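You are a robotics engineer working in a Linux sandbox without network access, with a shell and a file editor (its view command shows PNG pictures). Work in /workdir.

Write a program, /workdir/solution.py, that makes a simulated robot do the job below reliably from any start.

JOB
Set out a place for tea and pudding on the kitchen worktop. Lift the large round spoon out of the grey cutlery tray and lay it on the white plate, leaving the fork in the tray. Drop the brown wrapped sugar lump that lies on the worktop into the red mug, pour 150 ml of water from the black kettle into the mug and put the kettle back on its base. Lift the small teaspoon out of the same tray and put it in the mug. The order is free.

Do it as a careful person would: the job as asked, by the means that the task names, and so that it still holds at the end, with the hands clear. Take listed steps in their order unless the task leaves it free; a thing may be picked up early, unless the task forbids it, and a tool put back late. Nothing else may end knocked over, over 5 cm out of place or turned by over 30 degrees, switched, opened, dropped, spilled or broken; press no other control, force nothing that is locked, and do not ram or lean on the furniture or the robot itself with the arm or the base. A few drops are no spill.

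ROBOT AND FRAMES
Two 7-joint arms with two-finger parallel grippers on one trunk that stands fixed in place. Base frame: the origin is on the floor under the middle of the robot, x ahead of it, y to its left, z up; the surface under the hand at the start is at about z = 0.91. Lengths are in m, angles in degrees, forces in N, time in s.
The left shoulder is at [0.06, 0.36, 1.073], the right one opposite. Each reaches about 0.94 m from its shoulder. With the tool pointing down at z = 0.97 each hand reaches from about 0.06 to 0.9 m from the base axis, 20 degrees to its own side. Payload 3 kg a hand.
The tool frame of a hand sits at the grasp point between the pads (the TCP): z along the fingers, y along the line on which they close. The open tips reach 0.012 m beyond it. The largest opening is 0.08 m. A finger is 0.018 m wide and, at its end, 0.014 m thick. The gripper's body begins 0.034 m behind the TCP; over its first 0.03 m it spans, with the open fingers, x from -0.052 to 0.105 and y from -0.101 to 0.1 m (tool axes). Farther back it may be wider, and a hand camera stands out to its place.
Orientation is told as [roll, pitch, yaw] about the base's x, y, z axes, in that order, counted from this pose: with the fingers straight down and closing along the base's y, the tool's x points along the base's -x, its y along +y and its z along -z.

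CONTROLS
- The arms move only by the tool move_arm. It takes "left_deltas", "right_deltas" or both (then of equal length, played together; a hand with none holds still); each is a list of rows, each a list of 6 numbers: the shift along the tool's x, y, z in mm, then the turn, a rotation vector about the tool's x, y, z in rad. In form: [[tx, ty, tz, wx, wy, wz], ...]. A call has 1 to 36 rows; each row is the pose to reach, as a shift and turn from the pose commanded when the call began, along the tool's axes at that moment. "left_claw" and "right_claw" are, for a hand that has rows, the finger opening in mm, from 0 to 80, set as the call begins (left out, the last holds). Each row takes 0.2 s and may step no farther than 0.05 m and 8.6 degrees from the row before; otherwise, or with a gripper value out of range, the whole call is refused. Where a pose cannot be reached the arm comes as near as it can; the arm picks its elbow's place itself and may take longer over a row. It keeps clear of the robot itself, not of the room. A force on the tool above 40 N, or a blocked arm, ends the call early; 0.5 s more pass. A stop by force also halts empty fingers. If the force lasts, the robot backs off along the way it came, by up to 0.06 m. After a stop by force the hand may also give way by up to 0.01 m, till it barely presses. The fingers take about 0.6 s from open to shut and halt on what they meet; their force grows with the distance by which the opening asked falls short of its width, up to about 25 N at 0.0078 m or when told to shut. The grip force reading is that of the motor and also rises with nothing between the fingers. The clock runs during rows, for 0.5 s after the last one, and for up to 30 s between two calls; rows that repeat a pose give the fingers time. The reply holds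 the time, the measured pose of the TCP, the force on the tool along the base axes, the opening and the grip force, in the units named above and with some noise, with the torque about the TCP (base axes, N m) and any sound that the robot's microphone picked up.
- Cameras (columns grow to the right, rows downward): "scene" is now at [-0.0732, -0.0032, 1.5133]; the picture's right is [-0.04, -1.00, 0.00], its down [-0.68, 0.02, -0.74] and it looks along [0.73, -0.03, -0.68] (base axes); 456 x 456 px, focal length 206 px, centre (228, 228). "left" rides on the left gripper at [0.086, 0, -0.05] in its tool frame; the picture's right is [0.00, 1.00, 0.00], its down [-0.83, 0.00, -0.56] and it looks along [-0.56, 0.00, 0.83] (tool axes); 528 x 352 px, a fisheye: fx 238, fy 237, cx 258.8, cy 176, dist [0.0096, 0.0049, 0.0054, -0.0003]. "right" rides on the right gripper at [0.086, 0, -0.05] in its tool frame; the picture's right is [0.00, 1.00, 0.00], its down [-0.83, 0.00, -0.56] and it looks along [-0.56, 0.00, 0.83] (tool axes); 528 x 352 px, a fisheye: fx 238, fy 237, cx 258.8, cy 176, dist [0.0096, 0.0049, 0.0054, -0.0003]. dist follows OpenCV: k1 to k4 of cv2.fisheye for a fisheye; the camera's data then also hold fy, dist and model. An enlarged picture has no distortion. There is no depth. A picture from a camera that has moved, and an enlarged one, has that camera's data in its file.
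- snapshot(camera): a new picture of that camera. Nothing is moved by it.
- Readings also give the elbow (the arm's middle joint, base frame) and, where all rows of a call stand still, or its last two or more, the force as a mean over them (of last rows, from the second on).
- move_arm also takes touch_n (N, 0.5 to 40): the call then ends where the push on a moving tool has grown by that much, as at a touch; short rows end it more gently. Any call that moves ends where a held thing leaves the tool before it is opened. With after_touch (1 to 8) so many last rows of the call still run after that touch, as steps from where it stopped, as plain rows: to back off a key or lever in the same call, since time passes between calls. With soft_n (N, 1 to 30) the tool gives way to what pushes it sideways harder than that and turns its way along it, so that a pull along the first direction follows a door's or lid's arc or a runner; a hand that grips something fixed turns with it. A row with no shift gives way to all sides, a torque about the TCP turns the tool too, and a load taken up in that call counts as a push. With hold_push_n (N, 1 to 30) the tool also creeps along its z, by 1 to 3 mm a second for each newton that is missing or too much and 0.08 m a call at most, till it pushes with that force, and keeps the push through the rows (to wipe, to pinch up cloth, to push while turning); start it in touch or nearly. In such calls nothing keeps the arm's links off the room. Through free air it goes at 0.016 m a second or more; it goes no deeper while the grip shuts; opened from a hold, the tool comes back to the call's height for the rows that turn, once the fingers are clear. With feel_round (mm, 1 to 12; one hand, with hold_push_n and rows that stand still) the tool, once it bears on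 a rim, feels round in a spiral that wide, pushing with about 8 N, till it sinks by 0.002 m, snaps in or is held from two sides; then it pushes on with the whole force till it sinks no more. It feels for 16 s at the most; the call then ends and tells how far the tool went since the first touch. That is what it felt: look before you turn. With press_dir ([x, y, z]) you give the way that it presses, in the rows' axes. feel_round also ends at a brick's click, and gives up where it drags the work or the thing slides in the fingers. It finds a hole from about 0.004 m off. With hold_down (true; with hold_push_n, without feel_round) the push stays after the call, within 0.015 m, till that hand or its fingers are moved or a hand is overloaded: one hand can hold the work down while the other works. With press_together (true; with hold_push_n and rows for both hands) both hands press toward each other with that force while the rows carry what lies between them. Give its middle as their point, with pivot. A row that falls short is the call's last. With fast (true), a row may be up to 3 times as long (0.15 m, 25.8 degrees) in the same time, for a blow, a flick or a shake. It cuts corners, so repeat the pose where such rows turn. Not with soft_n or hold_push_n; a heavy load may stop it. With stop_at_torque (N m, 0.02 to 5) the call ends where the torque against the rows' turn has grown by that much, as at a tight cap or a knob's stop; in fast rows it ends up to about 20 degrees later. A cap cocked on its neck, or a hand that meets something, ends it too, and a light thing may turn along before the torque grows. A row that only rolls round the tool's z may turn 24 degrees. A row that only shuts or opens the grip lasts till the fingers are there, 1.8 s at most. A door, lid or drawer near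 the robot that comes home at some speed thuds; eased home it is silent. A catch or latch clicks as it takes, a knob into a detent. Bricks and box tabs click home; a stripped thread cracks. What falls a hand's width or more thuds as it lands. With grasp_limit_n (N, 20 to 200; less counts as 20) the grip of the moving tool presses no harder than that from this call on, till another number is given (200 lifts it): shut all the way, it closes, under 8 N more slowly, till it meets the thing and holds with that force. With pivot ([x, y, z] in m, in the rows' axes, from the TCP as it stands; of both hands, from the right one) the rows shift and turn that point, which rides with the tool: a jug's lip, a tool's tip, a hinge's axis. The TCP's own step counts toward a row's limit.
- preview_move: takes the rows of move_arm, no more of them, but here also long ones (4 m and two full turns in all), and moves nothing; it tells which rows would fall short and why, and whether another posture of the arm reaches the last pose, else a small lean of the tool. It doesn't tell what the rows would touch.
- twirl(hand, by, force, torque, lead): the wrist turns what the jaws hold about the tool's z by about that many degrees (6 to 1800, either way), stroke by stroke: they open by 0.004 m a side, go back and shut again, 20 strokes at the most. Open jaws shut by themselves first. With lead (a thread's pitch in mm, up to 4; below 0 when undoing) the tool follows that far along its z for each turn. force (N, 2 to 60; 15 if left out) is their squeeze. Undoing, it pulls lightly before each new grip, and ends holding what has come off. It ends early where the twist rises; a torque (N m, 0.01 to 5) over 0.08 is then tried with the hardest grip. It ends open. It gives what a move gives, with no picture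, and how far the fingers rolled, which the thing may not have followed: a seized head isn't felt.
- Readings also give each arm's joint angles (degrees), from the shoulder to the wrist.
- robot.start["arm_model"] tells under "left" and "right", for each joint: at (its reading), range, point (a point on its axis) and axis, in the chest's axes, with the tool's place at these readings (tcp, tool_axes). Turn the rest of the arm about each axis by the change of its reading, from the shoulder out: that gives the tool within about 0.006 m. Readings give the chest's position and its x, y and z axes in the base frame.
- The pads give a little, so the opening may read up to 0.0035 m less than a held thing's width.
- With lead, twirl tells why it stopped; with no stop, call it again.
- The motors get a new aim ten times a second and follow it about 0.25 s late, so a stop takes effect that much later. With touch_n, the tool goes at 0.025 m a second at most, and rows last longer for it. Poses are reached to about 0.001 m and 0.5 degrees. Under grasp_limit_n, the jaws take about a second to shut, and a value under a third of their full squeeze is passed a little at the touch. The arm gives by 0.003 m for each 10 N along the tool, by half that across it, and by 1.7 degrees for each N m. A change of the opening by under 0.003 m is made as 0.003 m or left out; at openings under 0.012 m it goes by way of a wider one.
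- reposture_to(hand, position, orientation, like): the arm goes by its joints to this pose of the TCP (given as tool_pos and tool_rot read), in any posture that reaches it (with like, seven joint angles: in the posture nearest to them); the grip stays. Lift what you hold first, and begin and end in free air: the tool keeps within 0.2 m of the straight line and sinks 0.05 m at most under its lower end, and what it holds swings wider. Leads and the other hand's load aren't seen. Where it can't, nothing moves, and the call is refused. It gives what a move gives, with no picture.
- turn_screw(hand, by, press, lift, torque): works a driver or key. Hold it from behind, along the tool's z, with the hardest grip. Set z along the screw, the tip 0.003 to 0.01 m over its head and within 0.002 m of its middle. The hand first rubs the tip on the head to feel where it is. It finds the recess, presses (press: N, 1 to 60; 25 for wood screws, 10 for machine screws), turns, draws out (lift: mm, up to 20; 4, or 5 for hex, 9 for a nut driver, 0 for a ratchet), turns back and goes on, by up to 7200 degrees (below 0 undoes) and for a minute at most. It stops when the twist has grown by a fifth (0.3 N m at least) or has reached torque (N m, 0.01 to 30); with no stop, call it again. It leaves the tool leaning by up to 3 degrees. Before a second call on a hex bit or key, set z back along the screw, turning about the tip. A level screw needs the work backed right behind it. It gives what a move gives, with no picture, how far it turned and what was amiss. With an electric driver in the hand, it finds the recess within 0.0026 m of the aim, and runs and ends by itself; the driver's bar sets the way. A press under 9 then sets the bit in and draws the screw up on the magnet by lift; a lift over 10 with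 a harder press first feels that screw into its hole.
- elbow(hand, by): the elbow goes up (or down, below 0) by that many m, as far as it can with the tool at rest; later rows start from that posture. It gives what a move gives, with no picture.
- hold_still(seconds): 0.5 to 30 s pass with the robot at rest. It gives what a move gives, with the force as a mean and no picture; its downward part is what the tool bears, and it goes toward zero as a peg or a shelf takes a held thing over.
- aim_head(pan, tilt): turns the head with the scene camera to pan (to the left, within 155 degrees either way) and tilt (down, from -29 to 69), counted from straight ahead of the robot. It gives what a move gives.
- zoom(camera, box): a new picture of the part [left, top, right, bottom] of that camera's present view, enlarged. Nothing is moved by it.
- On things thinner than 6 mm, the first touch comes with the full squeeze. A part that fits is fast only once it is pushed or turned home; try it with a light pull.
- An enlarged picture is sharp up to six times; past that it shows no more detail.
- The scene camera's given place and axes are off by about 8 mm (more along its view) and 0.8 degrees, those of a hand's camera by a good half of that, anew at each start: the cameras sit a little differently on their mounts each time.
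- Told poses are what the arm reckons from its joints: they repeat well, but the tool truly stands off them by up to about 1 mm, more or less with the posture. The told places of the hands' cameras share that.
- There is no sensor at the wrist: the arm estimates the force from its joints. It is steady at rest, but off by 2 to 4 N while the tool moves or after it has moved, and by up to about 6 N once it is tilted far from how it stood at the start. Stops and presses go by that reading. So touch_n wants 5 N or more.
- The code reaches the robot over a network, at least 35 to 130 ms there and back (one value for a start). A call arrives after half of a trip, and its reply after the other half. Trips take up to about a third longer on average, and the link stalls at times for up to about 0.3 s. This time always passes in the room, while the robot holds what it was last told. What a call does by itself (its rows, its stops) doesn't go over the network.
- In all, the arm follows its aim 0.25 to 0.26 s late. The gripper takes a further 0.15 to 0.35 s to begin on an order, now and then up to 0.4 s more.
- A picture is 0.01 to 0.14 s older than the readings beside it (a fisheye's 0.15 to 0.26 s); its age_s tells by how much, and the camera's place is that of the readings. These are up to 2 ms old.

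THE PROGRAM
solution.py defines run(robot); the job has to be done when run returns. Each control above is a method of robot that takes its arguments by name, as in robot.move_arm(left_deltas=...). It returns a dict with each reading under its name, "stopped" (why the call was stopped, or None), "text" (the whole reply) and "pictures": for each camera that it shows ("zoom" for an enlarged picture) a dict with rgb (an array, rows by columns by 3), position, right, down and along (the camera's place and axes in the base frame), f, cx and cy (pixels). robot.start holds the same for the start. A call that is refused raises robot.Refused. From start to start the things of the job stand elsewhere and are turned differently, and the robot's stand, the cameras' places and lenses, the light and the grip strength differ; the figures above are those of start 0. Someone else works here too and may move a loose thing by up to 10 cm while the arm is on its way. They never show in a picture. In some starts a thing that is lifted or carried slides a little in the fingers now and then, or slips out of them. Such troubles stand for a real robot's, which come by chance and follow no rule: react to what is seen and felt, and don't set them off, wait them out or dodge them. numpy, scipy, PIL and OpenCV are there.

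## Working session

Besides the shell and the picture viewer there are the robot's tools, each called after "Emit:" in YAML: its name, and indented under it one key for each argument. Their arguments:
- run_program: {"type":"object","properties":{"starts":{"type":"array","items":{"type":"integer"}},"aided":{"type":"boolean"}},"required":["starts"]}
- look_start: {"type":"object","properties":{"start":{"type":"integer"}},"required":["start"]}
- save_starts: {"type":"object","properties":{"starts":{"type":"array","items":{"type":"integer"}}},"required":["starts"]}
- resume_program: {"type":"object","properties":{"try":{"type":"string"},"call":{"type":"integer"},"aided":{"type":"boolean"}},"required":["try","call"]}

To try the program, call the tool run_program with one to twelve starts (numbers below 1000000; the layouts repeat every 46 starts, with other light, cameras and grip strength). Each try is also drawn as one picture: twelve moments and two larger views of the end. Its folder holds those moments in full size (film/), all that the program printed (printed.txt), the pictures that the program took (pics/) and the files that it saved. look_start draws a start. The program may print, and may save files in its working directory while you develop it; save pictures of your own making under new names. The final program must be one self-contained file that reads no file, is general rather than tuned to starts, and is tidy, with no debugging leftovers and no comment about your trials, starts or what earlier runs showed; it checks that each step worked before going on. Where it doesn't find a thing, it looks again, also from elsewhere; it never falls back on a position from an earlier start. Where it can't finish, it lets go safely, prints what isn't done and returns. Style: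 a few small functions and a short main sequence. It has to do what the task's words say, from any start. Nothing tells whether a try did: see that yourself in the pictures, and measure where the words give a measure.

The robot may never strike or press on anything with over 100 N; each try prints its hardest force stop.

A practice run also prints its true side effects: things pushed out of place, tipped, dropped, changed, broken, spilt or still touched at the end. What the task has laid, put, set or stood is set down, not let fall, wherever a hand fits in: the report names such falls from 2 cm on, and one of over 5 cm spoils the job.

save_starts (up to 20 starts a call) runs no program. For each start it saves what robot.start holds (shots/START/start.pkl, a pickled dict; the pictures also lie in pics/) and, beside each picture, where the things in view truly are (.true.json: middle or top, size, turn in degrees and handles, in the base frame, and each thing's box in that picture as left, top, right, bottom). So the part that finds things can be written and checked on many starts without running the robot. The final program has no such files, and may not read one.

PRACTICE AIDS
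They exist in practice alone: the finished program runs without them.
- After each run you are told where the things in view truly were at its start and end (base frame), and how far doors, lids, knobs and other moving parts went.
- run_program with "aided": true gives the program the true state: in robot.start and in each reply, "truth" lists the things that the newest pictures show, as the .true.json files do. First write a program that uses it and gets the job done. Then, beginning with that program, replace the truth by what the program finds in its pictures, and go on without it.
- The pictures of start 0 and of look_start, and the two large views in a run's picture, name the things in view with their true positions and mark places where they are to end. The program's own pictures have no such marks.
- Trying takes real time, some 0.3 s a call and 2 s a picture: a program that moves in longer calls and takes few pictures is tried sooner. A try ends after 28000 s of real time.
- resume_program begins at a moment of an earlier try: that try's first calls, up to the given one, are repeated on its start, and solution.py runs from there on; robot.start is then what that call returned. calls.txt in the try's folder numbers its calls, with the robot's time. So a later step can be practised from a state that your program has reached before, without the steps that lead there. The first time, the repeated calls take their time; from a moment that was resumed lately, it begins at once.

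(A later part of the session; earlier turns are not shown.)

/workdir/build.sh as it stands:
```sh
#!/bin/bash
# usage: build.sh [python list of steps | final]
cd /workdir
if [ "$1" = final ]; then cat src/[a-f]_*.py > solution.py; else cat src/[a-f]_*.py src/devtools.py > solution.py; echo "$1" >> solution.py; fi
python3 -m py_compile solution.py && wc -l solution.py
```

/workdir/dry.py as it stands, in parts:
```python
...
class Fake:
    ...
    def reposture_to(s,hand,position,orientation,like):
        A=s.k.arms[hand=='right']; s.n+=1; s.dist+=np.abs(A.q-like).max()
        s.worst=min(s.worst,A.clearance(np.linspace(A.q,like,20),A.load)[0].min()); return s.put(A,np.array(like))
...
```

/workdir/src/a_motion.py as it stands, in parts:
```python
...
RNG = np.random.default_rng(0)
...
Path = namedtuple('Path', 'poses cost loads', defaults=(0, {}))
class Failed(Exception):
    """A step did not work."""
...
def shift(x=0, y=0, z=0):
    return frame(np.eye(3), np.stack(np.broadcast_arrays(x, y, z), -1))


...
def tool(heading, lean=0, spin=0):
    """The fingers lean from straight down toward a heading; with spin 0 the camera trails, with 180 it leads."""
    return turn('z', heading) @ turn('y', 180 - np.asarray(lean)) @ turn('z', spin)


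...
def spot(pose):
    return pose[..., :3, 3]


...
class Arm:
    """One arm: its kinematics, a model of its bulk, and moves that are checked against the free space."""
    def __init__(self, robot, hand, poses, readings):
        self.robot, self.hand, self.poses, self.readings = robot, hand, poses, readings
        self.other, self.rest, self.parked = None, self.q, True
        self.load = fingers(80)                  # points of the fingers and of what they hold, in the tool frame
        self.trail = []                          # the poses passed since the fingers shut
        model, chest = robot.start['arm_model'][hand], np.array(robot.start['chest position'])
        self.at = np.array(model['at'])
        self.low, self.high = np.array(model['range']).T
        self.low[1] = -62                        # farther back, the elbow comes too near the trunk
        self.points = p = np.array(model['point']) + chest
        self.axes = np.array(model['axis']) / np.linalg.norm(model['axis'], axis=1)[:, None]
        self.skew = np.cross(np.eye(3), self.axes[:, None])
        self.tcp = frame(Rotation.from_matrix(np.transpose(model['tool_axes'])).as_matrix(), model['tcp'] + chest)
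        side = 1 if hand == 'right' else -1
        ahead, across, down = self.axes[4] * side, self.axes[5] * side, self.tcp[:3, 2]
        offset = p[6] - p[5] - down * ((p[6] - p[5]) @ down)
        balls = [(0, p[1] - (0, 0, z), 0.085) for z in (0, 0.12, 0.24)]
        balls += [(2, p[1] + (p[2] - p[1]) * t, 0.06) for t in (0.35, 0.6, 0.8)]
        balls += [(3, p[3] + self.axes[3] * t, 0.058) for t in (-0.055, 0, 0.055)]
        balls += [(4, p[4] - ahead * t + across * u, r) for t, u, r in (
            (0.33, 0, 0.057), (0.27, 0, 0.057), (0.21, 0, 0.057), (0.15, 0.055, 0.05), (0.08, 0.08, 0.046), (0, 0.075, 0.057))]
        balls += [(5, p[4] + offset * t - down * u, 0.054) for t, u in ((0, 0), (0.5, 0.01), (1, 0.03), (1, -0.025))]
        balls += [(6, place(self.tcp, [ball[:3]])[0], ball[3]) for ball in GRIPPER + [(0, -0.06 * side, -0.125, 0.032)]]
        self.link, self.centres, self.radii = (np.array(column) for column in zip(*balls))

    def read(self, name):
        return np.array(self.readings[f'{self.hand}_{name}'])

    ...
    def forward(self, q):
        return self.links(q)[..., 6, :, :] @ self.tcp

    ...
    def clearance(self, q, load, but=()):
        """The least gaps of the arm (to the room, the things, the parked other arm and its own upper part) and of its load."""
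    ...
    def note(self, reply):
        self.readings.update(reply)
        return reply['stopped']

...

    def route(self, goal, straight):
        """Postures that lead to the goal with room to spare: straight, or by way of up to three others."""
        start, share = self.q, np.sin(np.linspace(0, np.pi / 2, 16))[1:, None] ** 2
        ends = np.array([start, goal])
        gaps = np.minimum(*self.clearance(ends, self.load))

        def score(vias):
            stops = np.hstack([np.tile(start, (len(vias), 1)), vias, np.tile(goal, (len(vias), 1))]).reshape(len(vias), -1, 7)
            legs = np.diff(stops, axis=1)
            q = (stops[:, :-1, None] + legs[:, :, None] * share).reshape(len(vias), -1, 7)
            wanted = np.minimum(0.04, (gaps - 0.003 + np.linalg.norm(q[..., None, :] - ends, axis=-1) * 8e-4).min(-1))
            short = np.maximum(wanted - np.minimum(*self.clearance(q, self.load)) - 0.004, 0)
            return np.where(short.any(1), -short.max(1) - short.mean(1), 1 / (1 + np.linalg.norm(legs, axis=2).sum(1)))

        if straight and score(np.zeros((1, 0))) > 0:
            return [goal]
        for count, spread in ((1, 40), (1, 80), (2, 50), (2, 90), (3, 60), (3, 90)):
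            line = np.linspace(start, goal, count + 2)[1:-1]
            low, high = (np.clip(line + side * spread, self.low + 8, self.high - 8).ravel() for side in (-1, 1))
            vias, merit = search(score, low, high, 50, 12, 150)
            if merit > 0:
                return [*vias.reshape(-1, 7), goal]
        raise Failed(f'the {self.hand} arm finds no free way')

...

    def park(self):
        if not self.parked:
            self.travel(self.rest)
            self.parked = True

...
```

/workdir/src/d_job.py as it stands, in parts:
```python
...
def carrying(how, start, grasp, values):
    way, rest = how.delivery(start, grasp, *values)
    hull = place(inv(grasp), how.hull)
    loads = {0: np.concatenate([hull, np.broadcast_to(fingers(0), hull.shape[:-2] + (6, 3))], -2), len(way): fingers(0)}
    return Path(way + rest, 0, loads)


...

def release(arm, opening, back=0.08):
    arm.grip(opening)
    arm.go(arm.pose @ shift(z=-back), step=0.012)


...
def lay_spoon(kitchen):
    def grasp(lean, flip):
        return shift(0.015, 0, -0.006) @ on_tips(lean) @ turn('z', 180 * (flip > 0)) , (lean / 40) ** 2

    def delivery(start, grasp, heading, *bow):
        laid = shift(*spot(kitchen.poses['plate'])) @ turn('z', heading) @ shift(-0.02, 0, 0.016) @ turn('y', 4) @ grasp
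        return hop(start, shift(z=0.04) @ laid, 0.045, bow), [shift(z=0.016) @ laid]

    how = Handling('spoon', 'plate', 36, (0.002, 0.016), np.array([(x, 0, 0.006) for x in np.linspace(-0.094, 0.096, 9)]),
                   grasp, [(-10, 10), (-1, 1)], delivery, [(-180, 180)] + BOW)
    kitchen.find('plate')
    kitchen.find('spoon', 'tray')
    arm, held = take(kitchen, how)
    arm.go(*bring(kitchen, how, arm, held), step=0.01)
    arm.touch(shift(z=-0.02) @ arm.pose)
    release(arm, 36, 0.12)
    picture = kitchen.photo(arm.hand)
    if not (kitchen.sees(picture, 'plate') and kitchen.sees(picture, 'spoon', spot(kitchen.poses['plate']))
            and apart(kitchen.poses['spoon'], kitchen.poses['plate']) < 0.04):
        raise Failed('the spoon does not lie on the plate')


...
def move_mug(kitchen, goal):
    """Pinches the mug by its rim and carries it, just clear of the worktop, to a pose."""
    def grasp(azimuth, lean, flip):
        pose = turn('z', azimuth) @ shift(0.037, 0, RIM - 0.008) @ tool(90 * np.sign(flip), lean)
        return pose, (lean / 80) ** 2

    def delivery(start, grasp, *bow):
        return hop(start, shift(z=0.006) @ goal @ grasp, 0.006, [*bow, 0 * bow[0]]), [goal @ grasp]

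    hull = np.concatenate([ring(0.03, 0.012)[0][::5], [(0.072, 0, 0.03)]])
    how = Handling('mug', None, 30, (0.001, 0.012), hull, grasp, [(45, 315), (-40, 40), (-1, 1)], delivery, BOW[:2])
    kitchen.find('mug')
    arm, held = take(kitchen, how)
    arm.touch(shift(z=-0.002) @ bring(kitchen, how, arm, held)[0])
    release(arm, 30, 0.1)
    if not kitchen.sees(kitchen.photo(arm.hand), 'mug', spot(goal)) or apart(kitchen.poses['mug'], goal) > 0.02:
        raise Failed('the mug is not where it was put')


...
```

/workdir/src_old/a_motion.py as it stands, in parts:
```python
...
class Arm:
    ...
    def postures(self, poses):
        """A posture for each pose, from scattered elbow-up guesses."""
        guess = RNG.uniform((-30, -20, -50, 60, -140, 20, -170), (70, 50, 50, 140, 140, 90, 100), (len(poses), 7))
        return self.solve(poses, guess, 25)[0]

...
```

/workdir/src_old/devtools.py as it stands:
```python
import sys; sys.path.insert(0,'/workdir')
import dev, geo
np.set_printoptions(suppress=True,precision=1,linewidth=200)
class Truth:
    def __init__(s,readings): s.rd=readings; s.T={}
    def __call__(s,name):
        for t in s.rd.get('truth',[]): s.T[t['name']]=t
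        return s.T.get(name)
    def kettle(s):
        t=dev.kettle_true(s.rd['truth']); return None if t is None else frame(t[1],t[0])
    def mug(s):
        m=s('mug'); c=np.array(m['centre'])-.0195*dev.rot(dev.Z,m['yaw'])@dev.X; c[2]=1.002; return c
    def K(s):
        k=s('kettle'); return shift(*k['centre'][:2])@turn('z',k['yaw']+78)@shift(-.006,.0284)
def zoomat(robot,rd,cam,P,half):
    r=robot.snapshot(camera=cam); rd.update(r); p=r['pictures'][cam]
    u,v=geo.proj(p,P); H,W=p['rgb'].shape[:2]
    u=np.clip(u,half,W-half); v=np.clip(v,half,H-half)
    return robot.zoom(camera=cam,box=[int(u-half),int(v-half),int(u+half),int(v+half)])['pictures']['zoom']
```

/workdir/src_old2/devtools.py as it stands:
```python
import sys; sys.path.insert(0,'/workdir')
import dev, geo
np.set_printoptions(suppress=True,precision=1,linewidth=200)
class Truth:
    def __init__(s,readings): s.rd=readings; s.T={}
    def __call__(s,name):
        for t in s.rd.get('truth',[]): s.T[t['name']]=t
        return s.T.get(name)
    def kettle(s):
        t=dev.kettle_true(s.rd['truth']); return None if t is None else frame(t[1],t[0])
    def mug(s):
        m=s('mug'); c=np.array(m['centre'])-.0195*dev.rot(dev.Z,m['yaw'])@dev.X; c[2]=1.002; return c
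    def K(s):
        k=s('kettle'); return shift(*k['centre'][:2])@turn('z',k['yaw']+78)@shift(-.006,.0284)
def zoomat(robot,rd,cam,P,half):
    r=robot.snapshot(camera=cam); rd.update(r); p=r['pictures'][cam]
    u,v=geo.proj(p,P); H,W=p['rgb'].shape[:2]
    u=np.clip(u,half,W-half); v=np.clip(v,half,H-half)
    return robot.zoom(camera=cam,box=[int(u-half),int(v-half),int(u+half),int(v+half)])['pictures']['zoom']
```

```bash
cd /workdir; cat src/devtools.py; cat dry.py; cat tst.py; cat layouts.py
```

```text
# ================================================================ DEV ONLY
import sys, time; sys.path.insert(0,'/workdir')
import dev, geo
np.set_printoptions(suppress=True,precision=1,linewidth=220)
DEV={'T':{},'k':None,'n':0,'t0':time.time()}
def log(*a):
    k=DEV['k']; print('[%d %.0f]'%(DEV['n'],k.readings['t'] if k else 0),*[round(float(x),3) if isinstance(x,(float,np.floating)) else x for x in a],flush=True)
class Spy:
    def __init__(s,r): s.r=r; s.start=r.start; s.Refused=r.Refused; s.up(r.start)
    def up(s,r):
        if r.get('truth'):
            DEV['last']=r['truth']
            for t in r['truth']: DEV['T'][t['name']]=t
            kk=dev.kettle_true(r['truth'])
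            if kk is not None: DEV['kettle']=frame(kk[1],kk[0])
    def __getattr__(s,n):
        def f(**a):
            DEV['n']+=1
            try: r=getattr(s.r,n)(**a)
            except s.r.Refused as e: log('REFUSED',n,e,a if n!='move_arm' else ''); raise
            s.up(r)
            if r.get('stopped') and 'touch_n' not in a: log('STOP',n,r['stopped'][:150])
            if n in ('reposture_to','move_arm') and hasattr(DEV['k'],'arms') and 'room' in DEV['k'].poses:
                h=a.get('hand') or ('left' if 'left_deltas' in a else 'right'); A=DEV['k'].arms[h=='right']; q=np.array(r[h+'_joint angles'])
                if n=='reposture_to': want=np.array(a['like'])
                else:
                    want=A.q
                    for d in a[h+'_deltas']: want=A.solve(A.pose@frame(Rotation.from_rotvec(d[3:]).as_matrix(),np.array(d[:3])/1000),want,3)[0]
                gap=A.clearance(q,A.load,['kettle','mug'])[0]
                if np.abs(q-want).max()>8 or gap<0.003 or (r.get('stopped') and 'touch_n' not in a): log('DEVIATES',n,h,'from',A.q,'want',want,'got',q,'gap',gap)
            for l in r.get('text','').split('\n'):
                if 'sound' in l.lower() or 'short' in l: log('TEXT',l[:200])
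            return r
        return f
def true_pose(name):
    T=DEV['T']; name=name.split()[0]
    if name=='kettle': return DEV.get('kettle')
    t=T.get({'sugar':'wrapped sugar lump','plate':'side plate','tray':'spoon tray'}.get(name,name))
    if t is None: return None
    p=shift(*t['centre'][:2],t['foot_top_z'][0])@turn('z',t['yaw'])
    return p@shift(-.0195) if name=='mug' else p
def off(name,pose):
    g=true_pose(name)
    if g is None: return ''
    d=inv(g)@pose; return 'err %s rot %s'%(spot(d)*1000,np.degrees(rotvec(np.eye(4),d)))
def wrap_(owner,name,after):
    old=owner[name] if isinstance(owner,dict) else getattr(owner,name)
    def f(*a,**o):
        t=time.time(); r=old(*a,**o); after(r,time.time()-t,*a,**o); return r
    f.__name__=name
    if isinstance(owner,dict): owner[name]=f
    else: setattr(owner,name,f)
G=globals()
_init=Kitchen.__init__
def init(k,robot): DEV['k']=k; k.readings={'t':0}; _init(k,Spy(robot))
Kitchen.__init__=init
_scan=scan
def scan(*a): r=_scan(*a); DEV['scan']=DEV.get('scan',[])+[round(float(r[1]),2)]; return r
_fit=fit
def fit(*a,**o): r=_fit(*a,**o); DEV['fit']=round(float(r[1]),2); return r
wrap_(Kitchen,'sees',lambda r,t,k,p,n,*a,**o:log('sees',n,r,DEV.pop('scan',None),off(n,k.poses[n]) if r else ''))
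wrap_(Kitchen,'survey',lambda r,t,k:log('survey',DEV.pop('scan',None),*[n+' '+(off(n,k.poses[n])[4:].split(' rot')[0] if n in k.poses else 'NONE') for n in ('plate','tray','sugar','mug','kettle')]))
wrap_(Kitchen,'choose',lambda r,t,k,path,*a,**o:log('choose',sys._getframe(2).f_code.co_name,r[3].hand,r[0],r[1].round(2).tolist(),'%.0fs'%t))
wrap_(Arm,'grip',lambda r,t,a,o:o or log('grip',a.hand,r))
wrap_(Arm,'touch',lambda r,t,a,p:log('touch',r,'short by',(spot(a.pose)-spot(p))*1000,'z',spot(a.pose)[2]))
wrap_(G,'find_kettle',lambda r,t,k:log('kettle',DEV['fit'],off('kettle',k.poses['kettle']),'z',spot(k.poses['kettle'])[2],'base',DEV['T'].get('kettle base',{}).get('centre'),'true',spot(DEV.get('kettle',np.eye(4)))*1000))
def _ih(r,t,arm,p,g):
    k=DEV.get('kettle'); s=''
    if k is not None: s='true tilt %s'%np.degrees([np.arctan2(k[2,0],k[2,2]),np.arcsin(k[2,1])])
    log('in hand',DEV['fit'],'tcp',spot(r)*1000,'dir',np.degrees([np.arctan2(r[1,2],-r[0,2]),np.arcsin(r[2,2]),np.arcsin(r[2,1])]),off('kettle',arm.pose@inv(r)),s)
wrap_(G,'in_hand',_ih)
for _n in ('drop_sugar','lay_spoon','stand_teaspoon','move_mug','pour_water'):
    wrap_(G,_n,lambda r,t,*a,_n=_n:log('=== DONE',_n,'real %.0fs'%t))
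exec(open('tst.py').read().split("if __name__")[0])
import sys, traceback
exec(open('src/f_main.py').read())
def log(*a): pass
class Fake:
    Refused=KeyError
    def __init__(s,k): s.k=k; s.n=0; s.dist=0; s.worst=1; s.w=0
    def put(s,A,q):
        P=A.forward(q); h=A.hand
        return {'stopped':None,f'{h}_joint angles':q,f'{h}_tool_pos':spot(P),f'{h}_tool_rot':Rotation.from_matrix((P@tool(0))[:3,:3]).as_euler('xyz',degrees=True)}
    def reposture_to(s,hand,position,orientation,like):
        A=s.k.arms[hand=='right']; s.n+=1; s.dist+=np.abs(A.q-like).max()
        s.worst=min(s.worst,A.clearance(np.linspace(A.q,like,20),A.load)[0].min()); return s.put(A,np.array(like))
    def move_arm(s,**a):
        h='left' if 'left_deltas' in a else 'right'; A=s.k.arms[h=='right']; q=A.q
        for d in a[h+'_deltas']:
            q,m=A.solve(A.pose@frame(Rotation.from_rotvec(d[3:]).as_matrix(),np.array(d[:3])/1000),q,5)
            g=A.clearance(q,A.load,['kettle','mug'])[0]
            if m>.003 or g<0: OUT.append(f'!{sys._getframe(3).f_code.co_name} miss {m:.3f} gap {g:.3f}')
        r=s.put(A,q)
        if h+'_claw' in a:
            c=a[h+'_claw']; r[h+'_width']=c/1000 if c else {'stroke':.022}.get(sys._getframe(2).f_code.co_name,.01)
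        return r
    def hold_still(s,seconds):
        f=sys._getframe(2).f_locals; s.w+=.2*(seconds>1 and f.get('tilt',0)>88)
        return {'stopped':None,'left_mean force':[0,0,s.w],'right_mean force':[0,0,s.w]}
def sees(k,p,name,near=None,reach=0):
    if near is not None and sys._getframe(1).f_code.co_name!='find': k.poses[name]=frame(k.poses[name][:3,:3],near)
    return True
Kitchen.sees=sees; Kitchen.photo=lambda *a:None
def survey(k):
    for a in k.arms: a.park()
Kitchen.survey=survey
fit=lambda p,n,pose,*a,**o:(pose,1); fit_turned=fit; in_hand=lambda arm,p,g:g
water=lambda *a: 150*K_.robot.w/1.2
_ch=Kitchen.choose
def choose(k,*a,**o):
    r=_ch(k,*a,**o); n=sys._getframe(1).f_code.co_name
    if n!='view' or r[0]<1.25: OUT.append(f"{sys._getframe(2).f_code.co_name if n in ('take','view') else n}{'(v)'*(n=='view')}:{r[3].hand[0]}{r[0]:.2f}")
    return r
Kitchen.choose=choose
_print=print
def print(*a,**o): OUT.append('<<'+' '.join(map(str,a))+'>>')
STEPS=eval(sys.argv[2]) if len(sys.argv)>2 else [drop_sugar,lay_spoon,pour_water,stand_teaspoon]
for s in eval(sys.argv[1]):
    OUT=[]; t=time.time(); L,R,K=setup(s,True); P=L.poses; del P['base']
    K_=k=Kitchen.__new__(Kitchen); k.arms=[L,R]; k.poses=P; k.readings=L.readings; k.robot=Fake(k)
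    for A in (L,R): A.robot=k.robot; del A.go, A.travel; A.note(k.robot.put(A,A.rest))
    _K=Kitchen; Kitchen=type('K',(),{'__new__':lambda c,r:k,'find':_K.find})
    try: run(None)
    except Exception: OUT.append(traceback.format_exc()[-600:])
    Kitchen=_K
    _print(s,*dict.fromkeys(OUT),f'| legs {k.robot.n} {k.robot.dist:.0f} worst {k.robot.worst:.3f} {time.time()-t:.0f}s',flush=True)
import geo, types, time, numpy as np
from layouts import truth
import study
for f in ('a_motion','b_vision','c_kitchen','d_job','e_kettle'): exec(open(f'src/{f}.py').read())
np.set_printoptions(suppress=True,precision=3,linewidth=220)
def setup(s,park=False):
    st=geo.start(s); o,K=geo.kframe(s); K=frame(K,o); robot=types.SimpleNamespace(start=st); sp={'room':K@shift(.18,-.374),'head':np.eye(4)}; rd=dict(st)
    L,R=Arm(robot,'left',sp,rd),Arm(robot,'right',sp,rd); L.other,R.other=R,L
    if park:
        T=truth(s); at=lambda n,z=TOP:shift(*T[n]['centre'][:2],z)@turn('z',T[n]['yaw'])
        sp.update(mug=shift(*study.mugof(s)[:2],TOP)@turn('z',T['mug']['yaw']),sugar=at('wrapped sugar lump'),plate=at('side plate'),tray=K@shift(-.26,.315,TOP),spoon=K@shift(-.26,.26,.914),teaspoon=K@shift(-.26,.35,.914),kettle=K@shift(z=SEAT)@turn('z',-78),base=K@shift(z=SEAT))
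        for A in (L,R):
            A.go=lambda *a,**o:None; A.travel=lambda q,A=A: rd.update({f'{A.hand}_joint angles':q}); A.clear_out()
    return L,R,K
def fake(s):
    L,R,K=setup(s,True); k=Kitchen.__new__(Kitchen); k.arms=[L,R]; k.poses=L.poses; k.readings=L.readings; k.find=lambda *a:None; k.K=K
    return k
import json,pickle,glob,numpy as np
def truth(s):
    th={}
    for c in ['scene','left','right']:
        for t in json.load(open(f'shots/{s}/pics/000_{c}.true.json'))['things']:
            th[t['name']]=t
    return th
if __name__=='__main__':
  seen=set()
  for s in range(46):
    for n,t in truth(s).items():
        if n not in seen: seen.add(n); print(s,t)
  for s in range(46):
    th=truth(s); k=th['kettle']; a=np.radians(k['yaw']+78); R=np.array([[np.cos(a),np.sin(a)],[-np.sin(a),np.cos(a)]])
    o=np.array(k['centre'][:2])
    f=lambda p:R@(np.array(p[:2])-o)
    out=f'{s:2d} robot {f([0,0]).round(3)} {np.degrees(a):.0f} '
    for n in ['spoon tray','spoon','teaspoon','side plate','wrapped sugar lump','mug']:
        if n in th: out+=f"{n[:6]} {f(th[n]['centre']).round(3)} "
    d=pickle.load(open(f'shots/{s}/start.pkl','rb'))
    print(out, 'mugyaw',round(th['mug']['yaw']-np.degrees(a)),th['mug']['size'],th['kettle']['size'],d['pictures']['scene']['f'],d['pictures']['left']['f'])
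```

```bash
cd /workdir; export OMP_NUM_THREADS=1 OPENBLAS_NUM_THREADS=1; sed -i 's/self.low\[1\] = -62  /self.low[1] = -58  /' src/a_motion.py; (timeout 500 python3 dry.py '[0,3,8,12]' > mine/dry_a.txt 2>&1 &) ; timeout 500 python3 dry.py '[1,6,16,17]' > mine/dry_b.txt 2>&1; sleep 5; cat mine/dry_a.txt mine/dry_b.txt
```

```text
0 move_mug:r1.51 drop_sugar:l1.36 lay_spoon:l1.36 lift_kettle:r1.55 stroke:r1.29 stroke:r1.56 stand_teaspoon:l1.38 move_mug:r1.56 !release miss 0.000 gap -0.008 | legs 80 3454 worst -0.008 76s
3 move_mug:r1.40 drop_sugar:r1.49 lay_spoon:l1.37 lift_kettle:r1.51 stroke:r1.27 stroke:r1.57 lift_kettle:r1.48 stand_teaspoon:l1.36 move_mug:r1.46 !release miss 0.000 gap -0.003 Traceback (most recent call last):
  File "/workdir/dry.py", line 50, in <module>
    try: run(None)
         ~~~^^^^^^
  File "<string>", line 41, in run
  File "<string>", line 344, in park
  File "<string>", line 329, in travel
  File "<string>", line 321, in route
Failed: the right arm finds no free way
 | legs 104 4713 worst -0.002 92s
8 move_mug:l1.48 drop_sugar:r1.42 <<lay_spoon: the right arm finds no free way>> <<not done: lay_spoon>> <<pour_water: the right arm finds no free way>> lift_kettle:l1.53 stroke:r1.19 <<not done: pour_water>> stand_teaspoon:l1.36 move_mug:r1.52 Traceback (most recent call last):
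  File "/workdir/dry.py", line 50, in <module>
    try: run(None)
         ~~~^^^^^^
  File "<string>", line 41, in run
  File "<string>", line 344, in park
  File "<string>", line 329, in travel
  File "<string>", line 321, in route
Failed: the right arm finds no free way
 | legs 81 3600 worst -0.030 100s
1 move_mug:l1.50 drop_sugar:r1.39 lay_spoon:r1.37 lift_kettle:r1.53 stroke:l1.09 <<pour_water: the left arm finds no free way>> lift_kettle:r1.52 stroke:l1.06 stroke:l1.02 <<not done: pour_water>> stand_teaspoon:r1.38 !release miss 0.000 gap -0.004 !release miss 0.000 gap -0.011 !release miss 0.000 gap -0.019 move_mug:r1.57 !release miss 0.000 gap -0.006 | legs 73 2735 worst -0.019 87s
6 move_mug:l1.55 drop_sugar:l1.26 lay_spoon:l1.37 lift_kettle:l1.54 stroke:l1.34 stroke:l1.58 lift_kettle:l1.52 stand_teaspoon:l1.29 | legs 67 2784 worst -0.009 57s
16 move_mug:r1.55 drop_sugar:l1.01 lay_spoon:l1.37 lift_kettle:r1.51 stroke:r1.26 stroke:l1.56 lift_kettle:l1.51 <<stand_teaspoon: the right arm finds no free way>> stand_teaspoon:l1.36 move_mug:r1.57 | legs 116 5304 worst -0.009 98s
17 move_mug:r1.29 drop_sugar:r1.49 lay_spoon:r1.36 lift_kettle:r1.55 stroke:r0.99 stroke:l1.49 lift_kettle:r1.53 stand_teaspoon:r1.41 !release miss 0.000 gap -0.007 !release miss 0.000 gap -0.015 !release miss 0.000 gap -0.024 | legs 70 2846 worst -0.024 60s
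```

```bash
cd /workdir; python3 - <<'E'
import re
p='src/a_motion.py'; s=open(p).read()
a=s.index('    def route(self'); b=s.index('    def park(self')
s=s[:a]+'''    def route(self, goal, shortest):
        """Postures that lead to the goal with room to spare: a tree of ways grows from each end until the two meet."""
        ends = np.array([self.q, goal])
        gaps = np.minimum(*self.clearance(ends, self.load)) - 0.006
        low, high = np.maximum(ends.min(0) - 70, self.low + 8), np.minimum(ends.max(0) + 70, self.high - 8)

        def free(a, b, room):
            q = np.linspace(a, b, 4 + int(np.abs(b - a).max() / 3), axis=-2)
            wanted = np.minimum(room, (gaps + np.linalg.norm(q[..., None, :] - ends, axis=-1) * 8e-4).min(-1))
            return (np.minimum(*self.clearance(q, self.load)) > wanted).all(-1)

        def nearest(tree, postures):
            tips = np.array([way[-1] for way in tree])
            index = np.linalg.norm(postures[:, None] - tips, axis=2).argmin(1)
            return [tree[i] for i in index], tips[index]

        if shortest and free(*ends, 0.035):
            return [goal]
        trees = [[(end,)] for end in ends]
        for count, room in enumerate(np.linspace(0.035, 0.012, 200)):
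            tree, aims = trees[count % 2], RNG.uniform(low, high, (30, 7))
            ways, tips = nearest(tree, aims)
            steps = tips + (aims - tips) * RNG.uniform(8, 45, (30, 1)) / np.linalg.norm(aims - tips, axis=1, keepdims=True)
            steps = np.clip(steps, self.low, self.high)
            grown = np.flatnonzero(free(tips, steps, room))
            tree += [(*ways[i], steps[i]) for i in grown]
            others, tips = nearest(trees[1 - count % 2], steps)
            for i in sorted(grown, key=lambda i: np.linalg.norm(steps[i] - tips[i]))[:3]:
                if free(steps[i], tips[i], room):
                    way, stops = np.array([*ways[i], steps[i], *others[i][::-1]])[::(-1) ** count], []
                    while len(way) > 1:
                        way = way[max(1, np.flatnonzero(free(way[0], way, room) & shortest).max(initial=0)):]
                        stops.append(way[0])
                    return stops
        raise Failed(f'the {self.hand} arm finds no free way')

    def travel(self, goal):
        """Goes to a posture by the joints, in legs short enough for the arm to keep to the planned line."""
        self.other.park()
        self.parked = False
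        for attempt in range(5):
            try:
                for stop in self.route(goal, attempt < 2):
                    for q in np.linspace(self.q, stop, 2 + int(np.abs(stop - self.q).max() // (30 if attempt else 70)))[1:]:
                        pose = self.forward(q) @ tool(0)
                        angles = Rotation.from_matrix(pose[:3, :3]).as_euler('xyz', degrees=True)
                        stopped = self.note(self.robot.reposture_to(hand=self.hand, position=spot(pose).tolist(),
                                                                    orientation=angles.tolist(), like=q.tolist()))
                        if stopped:
                            raise Failed(stopped)
                return
            except self.robot.Refused:
                continue
        raise Failed(f'the {self.hand} arm refuses its way')

'''+s[b:]
open(p,'w').write(s)
p='src/d_job.py'; s=open(p).read()
s=s.replace("    return Path(way + rest, 0, loads)","    return Path(way + rest + [rest[-1] @ shift(z=-0.1)], 0, loads)")
s=s.replace("def release(arm, opening, back=0.08):","def release(arm, opening, back=0.1):").replace("release(arm, 36, 0.12)","release(arm, 36)").replace("release(arm, 30, 0.1)","release(arm, 30)")
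open(p,'w').write(s)
E
python3 - <<'E'
s=open('/workdir/dry.py').read()
s=s.replace("_print=print","""_rt=Arm.route; RT=[]
def route(A,g,sh):
    t=time.time()
    try: r=_rt(A,g,sh)
    except Failed:
        OUT.append(f'ROUTE {A.hand} {A.q.round().tolist()} {g.round().tolist()} {np.array(A.clearance(np.array([A.q,g]),A.load)).round(3).tolist()}'); raise
    RT.append(time.time()-t); return r
Arm.route=route
_print=print""").replace("{time.time()-t:.0f}s'","{time.time()-t:.0f}s route {sum(RT):.0f} max {max(RT):.1f}'").replace("OUT=[]; t=","OUT=[]; RT[:]=[0]; t=")
open('/workdir/dry.py','w').write(s)
E
export OMP_NUM_THREADS=1 OPENBLAS_NUM_THREADS=1; (timeout 500 python3 dry.py '[0,3,8,12]' > mine/dry_a.txt 2>&1 &) ; timeout 500 python3 dry.py '[1,6,16,17]' > mine/dry_b.txt 2>&1; sleep 15; cat mine/dry_a.txt mine/dry_b.txt
```

```text
0 move_mug:r1.51 drop_sugar:r1.36 lay_spoon:l1.36 lift_kettle:r1.55 stroke:r1.22 stroke:r1.57 stand_teaspoon:l1.37 move_mug:r1.49 | legs 106 4376 worst 0.018 57s route 9 max 1.1
3 move_mug:r1.40 drop_sugar:r1.50 lay_spoon:l1.37 lift_kettle:r1.49 stroke:r1.26 stroke:r1.57 stand_teaspoon:l1.37 move_mug:r1.38 | legs 104 3981 worst 0.016 40s route 4 max 0.7
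8 move_mug:r1.52 drop_sugar:r1.44 lay_spoon:r1.37 lift_kettle:r1.55 stroke:r1.15 stroke:r1.56 stand_teaspoon:r1.37 move_mug:r1.51 | legs 84 3518 worst 0.018 40s route 1 max 0.2
12 move_mug:r1.49 drop_sugar:l1.25 lay_spoon:l1.36 lift_kettle:r1.47 stroke:l0.93 stroke:l1.57 stand_teaspoon:r1.35 | legs 139 4684 worst 0.008 43s route 6 max 1.0
12 move_mug:r1.49 drop_sugar:l1.01 <<drop_sugar: the left arm finds no free way>> drop_sugar:l1.13 drop_sugar:l1.16 <<not done: drop_sugar>> lay_spoon:l1.36 lift_kettle:r1.47 stroke:r1.00 stroke:l1.55 <<pour_water: the left arm finds no free way>> lift_kettle:r1.46 stroke:l1.57 stand_teaspoon:r1.35 !release miss 0.000 gap -0.007 !release miss 0.000 gap -0.015 !release miss 0.000 gap -0.024 move_mug:r1.53 | legs 99 3686 worst -0.024 112s
1 move_mug:r1.49 drop_sugar:r1.35 lay_spoon:r1.37 lift_kettle:r1.50 stroke:l1.15 lift_kettle:r1.53 stand_teaspoon:r1.37 move_mug:l1.50 | legs 106 3405 worst 0.011 50s route 3 max 0.4
6 move_mug:l1.54 drop_sugar:l1.27 lay_spoon:l1.37 lift_kettle:l1.53 stroke:l1.30 stroke:l1.56 stand_teaspoon:l1.29 move_mug:l1.55 | legs 81 2949 worst 0.007 39s route 1 max 0.1
16 move_mug:r1.54 drop_sugar:l0.97 lay_spoon:l1.37 lift_kettle:r1.52 stroke:r1.19 stroke:r1.55 lift_kettle:r1.54 stand_teaspoon:l1.36 move_mug:r1.55 | legs 123 4891 worst 0.015 47s route 8 max 0.9
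17 move_mug:r1.29 drop_sugar:r1.48 lay_spoon:l1.36 lift_kettle:r1.55 stroke:r1.05 stroke:r1.32 stroke:r1.56 stand_teaspoon:r1.38 move_mug:r1.30 | legs 97 3723 worst 0.020 43s route 2 max 0.4
```

```bash
cd /workdir; ./build.sh 'STEPS=[drop_sugar,lay_spoon,stand_teaspoon]'
```

```text
1149 solution.py
```

Emit:
run_program:
  starts: [0,3]
  aided: true

```text
start 0: the program ran to its end; ended at 616 s after 269 calls; force stops 0; side effects: soup spoon tray was pushed out of place; picture: runs/023_start0/film.png
truly, at the start (base frame, m): spoon middle [0.6, 0.225, 0.917], turned 0.0 degrees; side plate middle [0.606, 0.036, 0.921], turned 86.0 degrees; wrapped sugar lump middle [0.443, -0.183, 0.916], turned 79.0 degrees; mug middle [0.684, -0.275, 0.956], turned 120.0 degrees; kettle middle [0.866, -0.064, 1.03], turned -78.0 degrees; teaspoon middle [0.6, 0.315, 0.917], turned 0.0 degrees; spoon tray middle [0.6, 0.28, 0.925], turned 90.0 degrees
truly, at the end (base frame, m): spoon middle [0.603, 0.271, 0.917], turned 5.0 degrees; side plate middle [0.606, 0.036, 0.921], turned 86.0 degrees; mug middle [0.683, -0.276, 0.956], turned 129.0 degrees; kettle middle [0.866, -0.064, 1.03], turned -78.0 degrees; kettle base top [0.86, -0.035, 0.927], turned 0.0 degrees; teaspoon middle [0.599, 0.312, 0.917], turned 4.0 degrees
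truly, parts that move: drinks cupboard door turns from 0 (shut) to 105 (open) degrees: 0 at the start, 0 to 0 on the way, 0 at the end; kettle lid turns from 0 (shut) to 82 (open) degrees: -0 at the start, -0 to -0 on the way, -0 at the end; kettle switch turns from 0 (shut) to 14 (open) degrees: 0 at the start, 0 to 0 on the way, 0 at the end; cutlery drawer slides from 0 (shut) to 420 (open) mm: 0 at the start, 0 to 0 on the way, 0 at the end; pantry door turns from 0 (shut) to 105 (open) degrees: 0 at the start, 0 to 0 on the way, 0 at the end; plate cupboard door turns from 0 (shut) to 95 (open) degrees: 0 at the start, 0 to 0 on the way, 0 at the end; portion drawer slides from 0 (shut) to 420 (open) mm: 0 at the start, 0 to 0 on the way, 0 at the end; dishwasher power key slides from 0 (shut) to 3 (open) mm: -0 at the start, -0 to -0 on the way, -0 at the end
0.  0.  0.4]
[183 386] touch True short by [-0.9  0.2  8.6] z 0.927
[184 387] grip left 0.009
[187 397] sees mug False [0.0] 
stand_teaspoon: the mug is gone
[197 435] survey [0.88, 0.59, 0.61] plate [-1.3 -0.2  0. ] tray [-3.2  2.6 -0. ] sugar [-14.7  61.5  -6. ] mug [33.2 18.6 -0. ] kettle [4.5 7.6 0. ]
[197 435] choose view right 1.577 [144.29, 0.0, 43.13, 0.22] 0s
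[203 453] sees mug True [0.54] err [-0.7  0.5  0. ] rot [0.  0.  2.2]
[203 453] choose view left 1.58 [-56.14, 0.32, -88.21, 0.2] 0s
[211 468] sees teaspoon True [0.94, 0.79, 0.78] err [-1.4 -1.1 -1.1] rot [0.  0.  0.4]
[211 468] choose take right -0.049 [20.08, -156.49, 73.68, 0.05, -0.11, 0.03] 5s
stand_teaspoon: no arm can handle the teaspoon
[212 468] DEVIATES move_arm left from [ 1.6 25.6 -6.3 88.4 17.8 96.9 24.5] want [ 23.9   1.4 -17.  143.    2.5  27.2 119. ] got [ 87.9  63.9 -95.2 132.1  80.1  79.4 106.2] gap 0.035
[220 493] survey [0.88, 0.56, 0.68] plate [-1.3 -0.2  0. ] tray [-6.2  1.7 -0. ] sugar [-14.7  61.5  -6. ] mug [31.7 18.1 -0. ] kettle [4.5 7.6 0. ]
[220 493] choose view right 1.576 [166.75, 0.71, 69.14, 0.22] 0s
[226 511] sees mug True [0.54] err [-0.2  0.9  0. ] rot [0.  0.  1.3]
[226 511] choose view left 1.579 [-19.07, 0.36, -84.2, 0.2] 0s
[233 526] sees teaspoon True [0.93, 0.84, 0.79] err [-0.9 -1.3 -0.9] rot [0.  0.  0.8]
[233 526] choose take right -0.048 [18.2, -9.35, 71.92, -0.01, 0.05, 0.02] 5s
stand_teaspoon: no arm can handle the teaspoon
not done: stand_teaspoon
[240 541] survey [0.88, 0.58, 0.68] plate [-1.3 -0.2  0. ] tray [-6.2  1.7 -0. ] sugar [-14.7  61.5  -6. ] mug [31.8 18.6 -0. ] kettle [4.5 7.6 0. ]
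[240 541] choose view right 1.577 [166.74, 0.0, 78.34, 0.24] 0s
[246 561] sees mug True [0.49] err [-1.   0.2  0. ] rot [0.  0.  1.7]
[246 561] choose take right 1.503 [314.8, -16.4, 0.67, -0.02, 0.02] 4s
[247 561] DEVIATES reposture_to right from [ -4.5  10.2  49.7 100.4 -29.8  99.4 -39.5] want [ 12.   -1.5  26.4 117.7 -19.9  71.8 -92.6] got [  1.8  -1.7  36.5 117.7 -19.5  71.6 -92.9] gap 0.144
[251 574] sees mug True [0.46] err [-1.4  1.3  0. ] rot [  0.    0.  -13.3]
[251 574] choose take right 1.533 [315.0, -16.36, 1.0, 0.05, -0.05] 5s
[255 582] sees mug True [0.48] err [-1.7  1.2  0. ] rot [ 0.   0.  -4.2]
[257 589] touch False short by [-0.  -0.3 -0.4] z 0.994
[258 591] grip right 0.0062
[260 597] touch False short by [0.2 0.8 2.2] z 0.994
[264 602] sees mug True [0.49] err [-2.2  1.   0. ] rot [ 0.   0.  -3.9]
[264 602] === DONE move_mug real 52s

start 3: the program ran to its end; ended at 788 s after 363 calls; force stops 0; side effects: none; picture: runs/023_start3/film.png
truly, at the start (base frame, m): spoon middle [0.6, 0.325, 0.917], turned 0.0 degrees; side plate middle [0.632, 0.149, 0.921], turned 86.0 degrees; wrapped sugar lump middle [0.604, -0.182, 0.916], turned -59.0 degrees; mug middle [0.697, -0.254, 0.956], turned -117.0 degrees; kettle middle [0.866, 0.036, 1.03], turned -78.0 degrees; teaspoon middle [0.6, 0.415, 0.917], turned 0.0 degrees; spoon tray middle [0.6, 0.38, 0.925], turned 90.0 degrees; kettle lid middle [0.861, 0.061, 1.136], turned to -0.0 degrees (shut 0.0, open 82.0); fork middle [0.6, 0.465, 0.917], turned 0.0 degrees; kettle switch middle [0.78, -0.007, 0.948], turned to 0.0 degrees (shut 0.0, open 14.0)
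truly, at the end (base frame, m): spoon middle [0.6, 0.325, 0.917], turned 0.0 degrees; side plate middle [0.632, 0.149, 0.921], turned 86.0 degrees; wrapped sugar lump middle [0.657, -0.202, 0.916], turned -67.0 degrees; mug middle [0.698, -0.253, 0.956], turned -118.0 degrees; kettle middle [0.866, 0.036, 1.03], turned -78.0 degrees; kettle base top [0.86, 0.065, 0.927], turned 0.0 degrees; teaspoon middle [0.6, 0.415, 0.917], turned 0.0 degrees
truly, parts that move: kettle lid turns from 0 (shut) to 82 (open) degrees: -0 at the start, -0 to -0 on the way, -0 at the end; kettle switch turns from 0 (shut) to 14 (open) degrees: 0 at the start, 0 to 0 on the way, 0 at the end; drinks cupboard door turns from 0 (shut) to 105 (open) degrees: 0 at the start, 0 to 0 on the way, 0 at the end; plate cupboard door turns from 0 (shut) to 95 (open) degrees: 0 at the start, 0 to 0 on the way, 0 at the end; cutlery drawer slides from 0 (shut) to 420 (open) mm: 0 at the start, 0 to 0 on the way, 0 at the end; portion drawer slides from 0 (shut) to 420 (open) mm: 0 at the start, 0 to 0 on the way, 0 at the end; dishwasher quick key slides from 0 (shut) to 3 (open) mm: -0 at the start, -0 to -0 on the way, -0 at the end; tap lever turns from 0 (shut) to 28 (open) degrees: -0 at the start, -0 to -0 on the way, -0 at the end
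0.5 -1.7  0. ] tray [-4.8 -9.   0. ] sugar [74.4 40.4  0. ] mug [3.8 2.8 0. ] kettle [  71.1 -139.3   -0. ]
[263 554] choose view right 1.563 [130.19, 0.0, -0.55, 0.26] 0s
[273 581] sees mug True [0.45] err [1.2 2.7 0. ] rot [ 0.   0.  -1.9]
[273 581] choose view left 1.581 [-83.89, 0.0, -146.67, 0.22] 0s
[283 599] sees teaspoon True [0.93, 0.9, 0.81] err [-1.2 -0.9 -0.2] rot [0.  0.  0.7]
[283 599] choose take right -0.112 [24.13, -175.83, 83.2, 0.0, -0.12, 0.03] 5s
stand_teaspoon: no arm can handle the teaspoon
[290 613] survey [0.91, 0.64, 0.69] plate [-0.5 -1.7  0. ] tray [-4.8 -9.   0. ] sugar [74.4 40.4  0. ] mug [1.2 2.7 0. ] kettle [  71.4 -139.4    0. ]
[290 613] choose view right 1.57 [38.74, 1.25, -88.94, 0.25] 0s
[298 634] sees mug True [0.46] err [1.5 1.4 0. ] rot [ 0.   0.  -1.3]
[298 634] choose view left 1.58 [-4.45, 0.23, -81.7, 0.2] 0s
[307 651] sees teaspoon True [0.94, 0.87, 0.81] err [-1.5 -0.9 -0.3] rot [0.  0.  0.8]
[307 651] choose take right -0.11 [24.83, -170.17, 75.79, 0.1, -0.12, 0.04] 5s
stand_teaspoon: no arm can handle the teaspoon
not done: stand_teaspoon
[314 665] survey [0.91, 0.65, 0.69] plate [-0.5 -1.7  0. ] tray [-4.8 -9.   0. ] sugar [74.4 40.4  0. ] mug [1.5 1.4 0. ] kettle [  71.4 -139.4    0. ]
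[314 665] choose view right 1.572 [165.17, 0.0, 33.99, 0.26] 0s
[321 686] sees mug True [0.43] err [2.8 2.6 0. ] rot [ 0.  0. -2.]
[321 686] choose take right -0.015 [315.0, -32.99, -0.98, -0.1, 0.01] 4s
move_mug: no arm can handle the mug
[332 708] survey [0.91, 0.65, 0.69] plate [-0.5 -1.7  0. ] tray [-4.8 -9.   0. ] sugar [74.4 40.4  0. ] mug [2.8 2.6 0. ] kettle [  71.4 -139.4    0. ]
[332 708] choose view right 1.535 [10.03, 15.03, -109.0, 0.22] 0s
[339 728] sees mug True [0.38] err [1.7 3.  0. ] rot [ 0.   0.  -2.4]
[339 728] choose take right -0.017 [315.0, -36.74, -1.0, -0.12, 0.12] 4s
move_mug: no arm can handle the mug
[342 736] DEVIATES reposture_to right from [ 11.3  -0.8  14.8 116.1 -46.4  57.8 -65.2] want [  8.7   1.5  40.   91.9 -47.7  95.5 -32.2] got [ 22.6   1.4  25.7  91.8 -47.2  95.2 -32.4] gap 0.085
[349 748] survey [0.9, 0.65, 0.7] plate [-0.5 -1.7  0. ] tray [-4.8 -9.   0. ] sugar [74.4 40.4  0. ] mug [1.7 3.  0. ] kettle [  71.4 -139.4    0. ]
[349 748] choose view right 1.569 [-14.11, 0.0, -144.09, 0.26] 0s
[356 768] sees mug True [0.4] err [1.8 2.2 0. ] rot [ 0.   0.  -1.9]
[356 768] choose take right -0.012 [160.96, -24.34, 0.77, 0.05, 0.02] 4s
move_mug: no arm can handle the mug
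not done: move_mug
```

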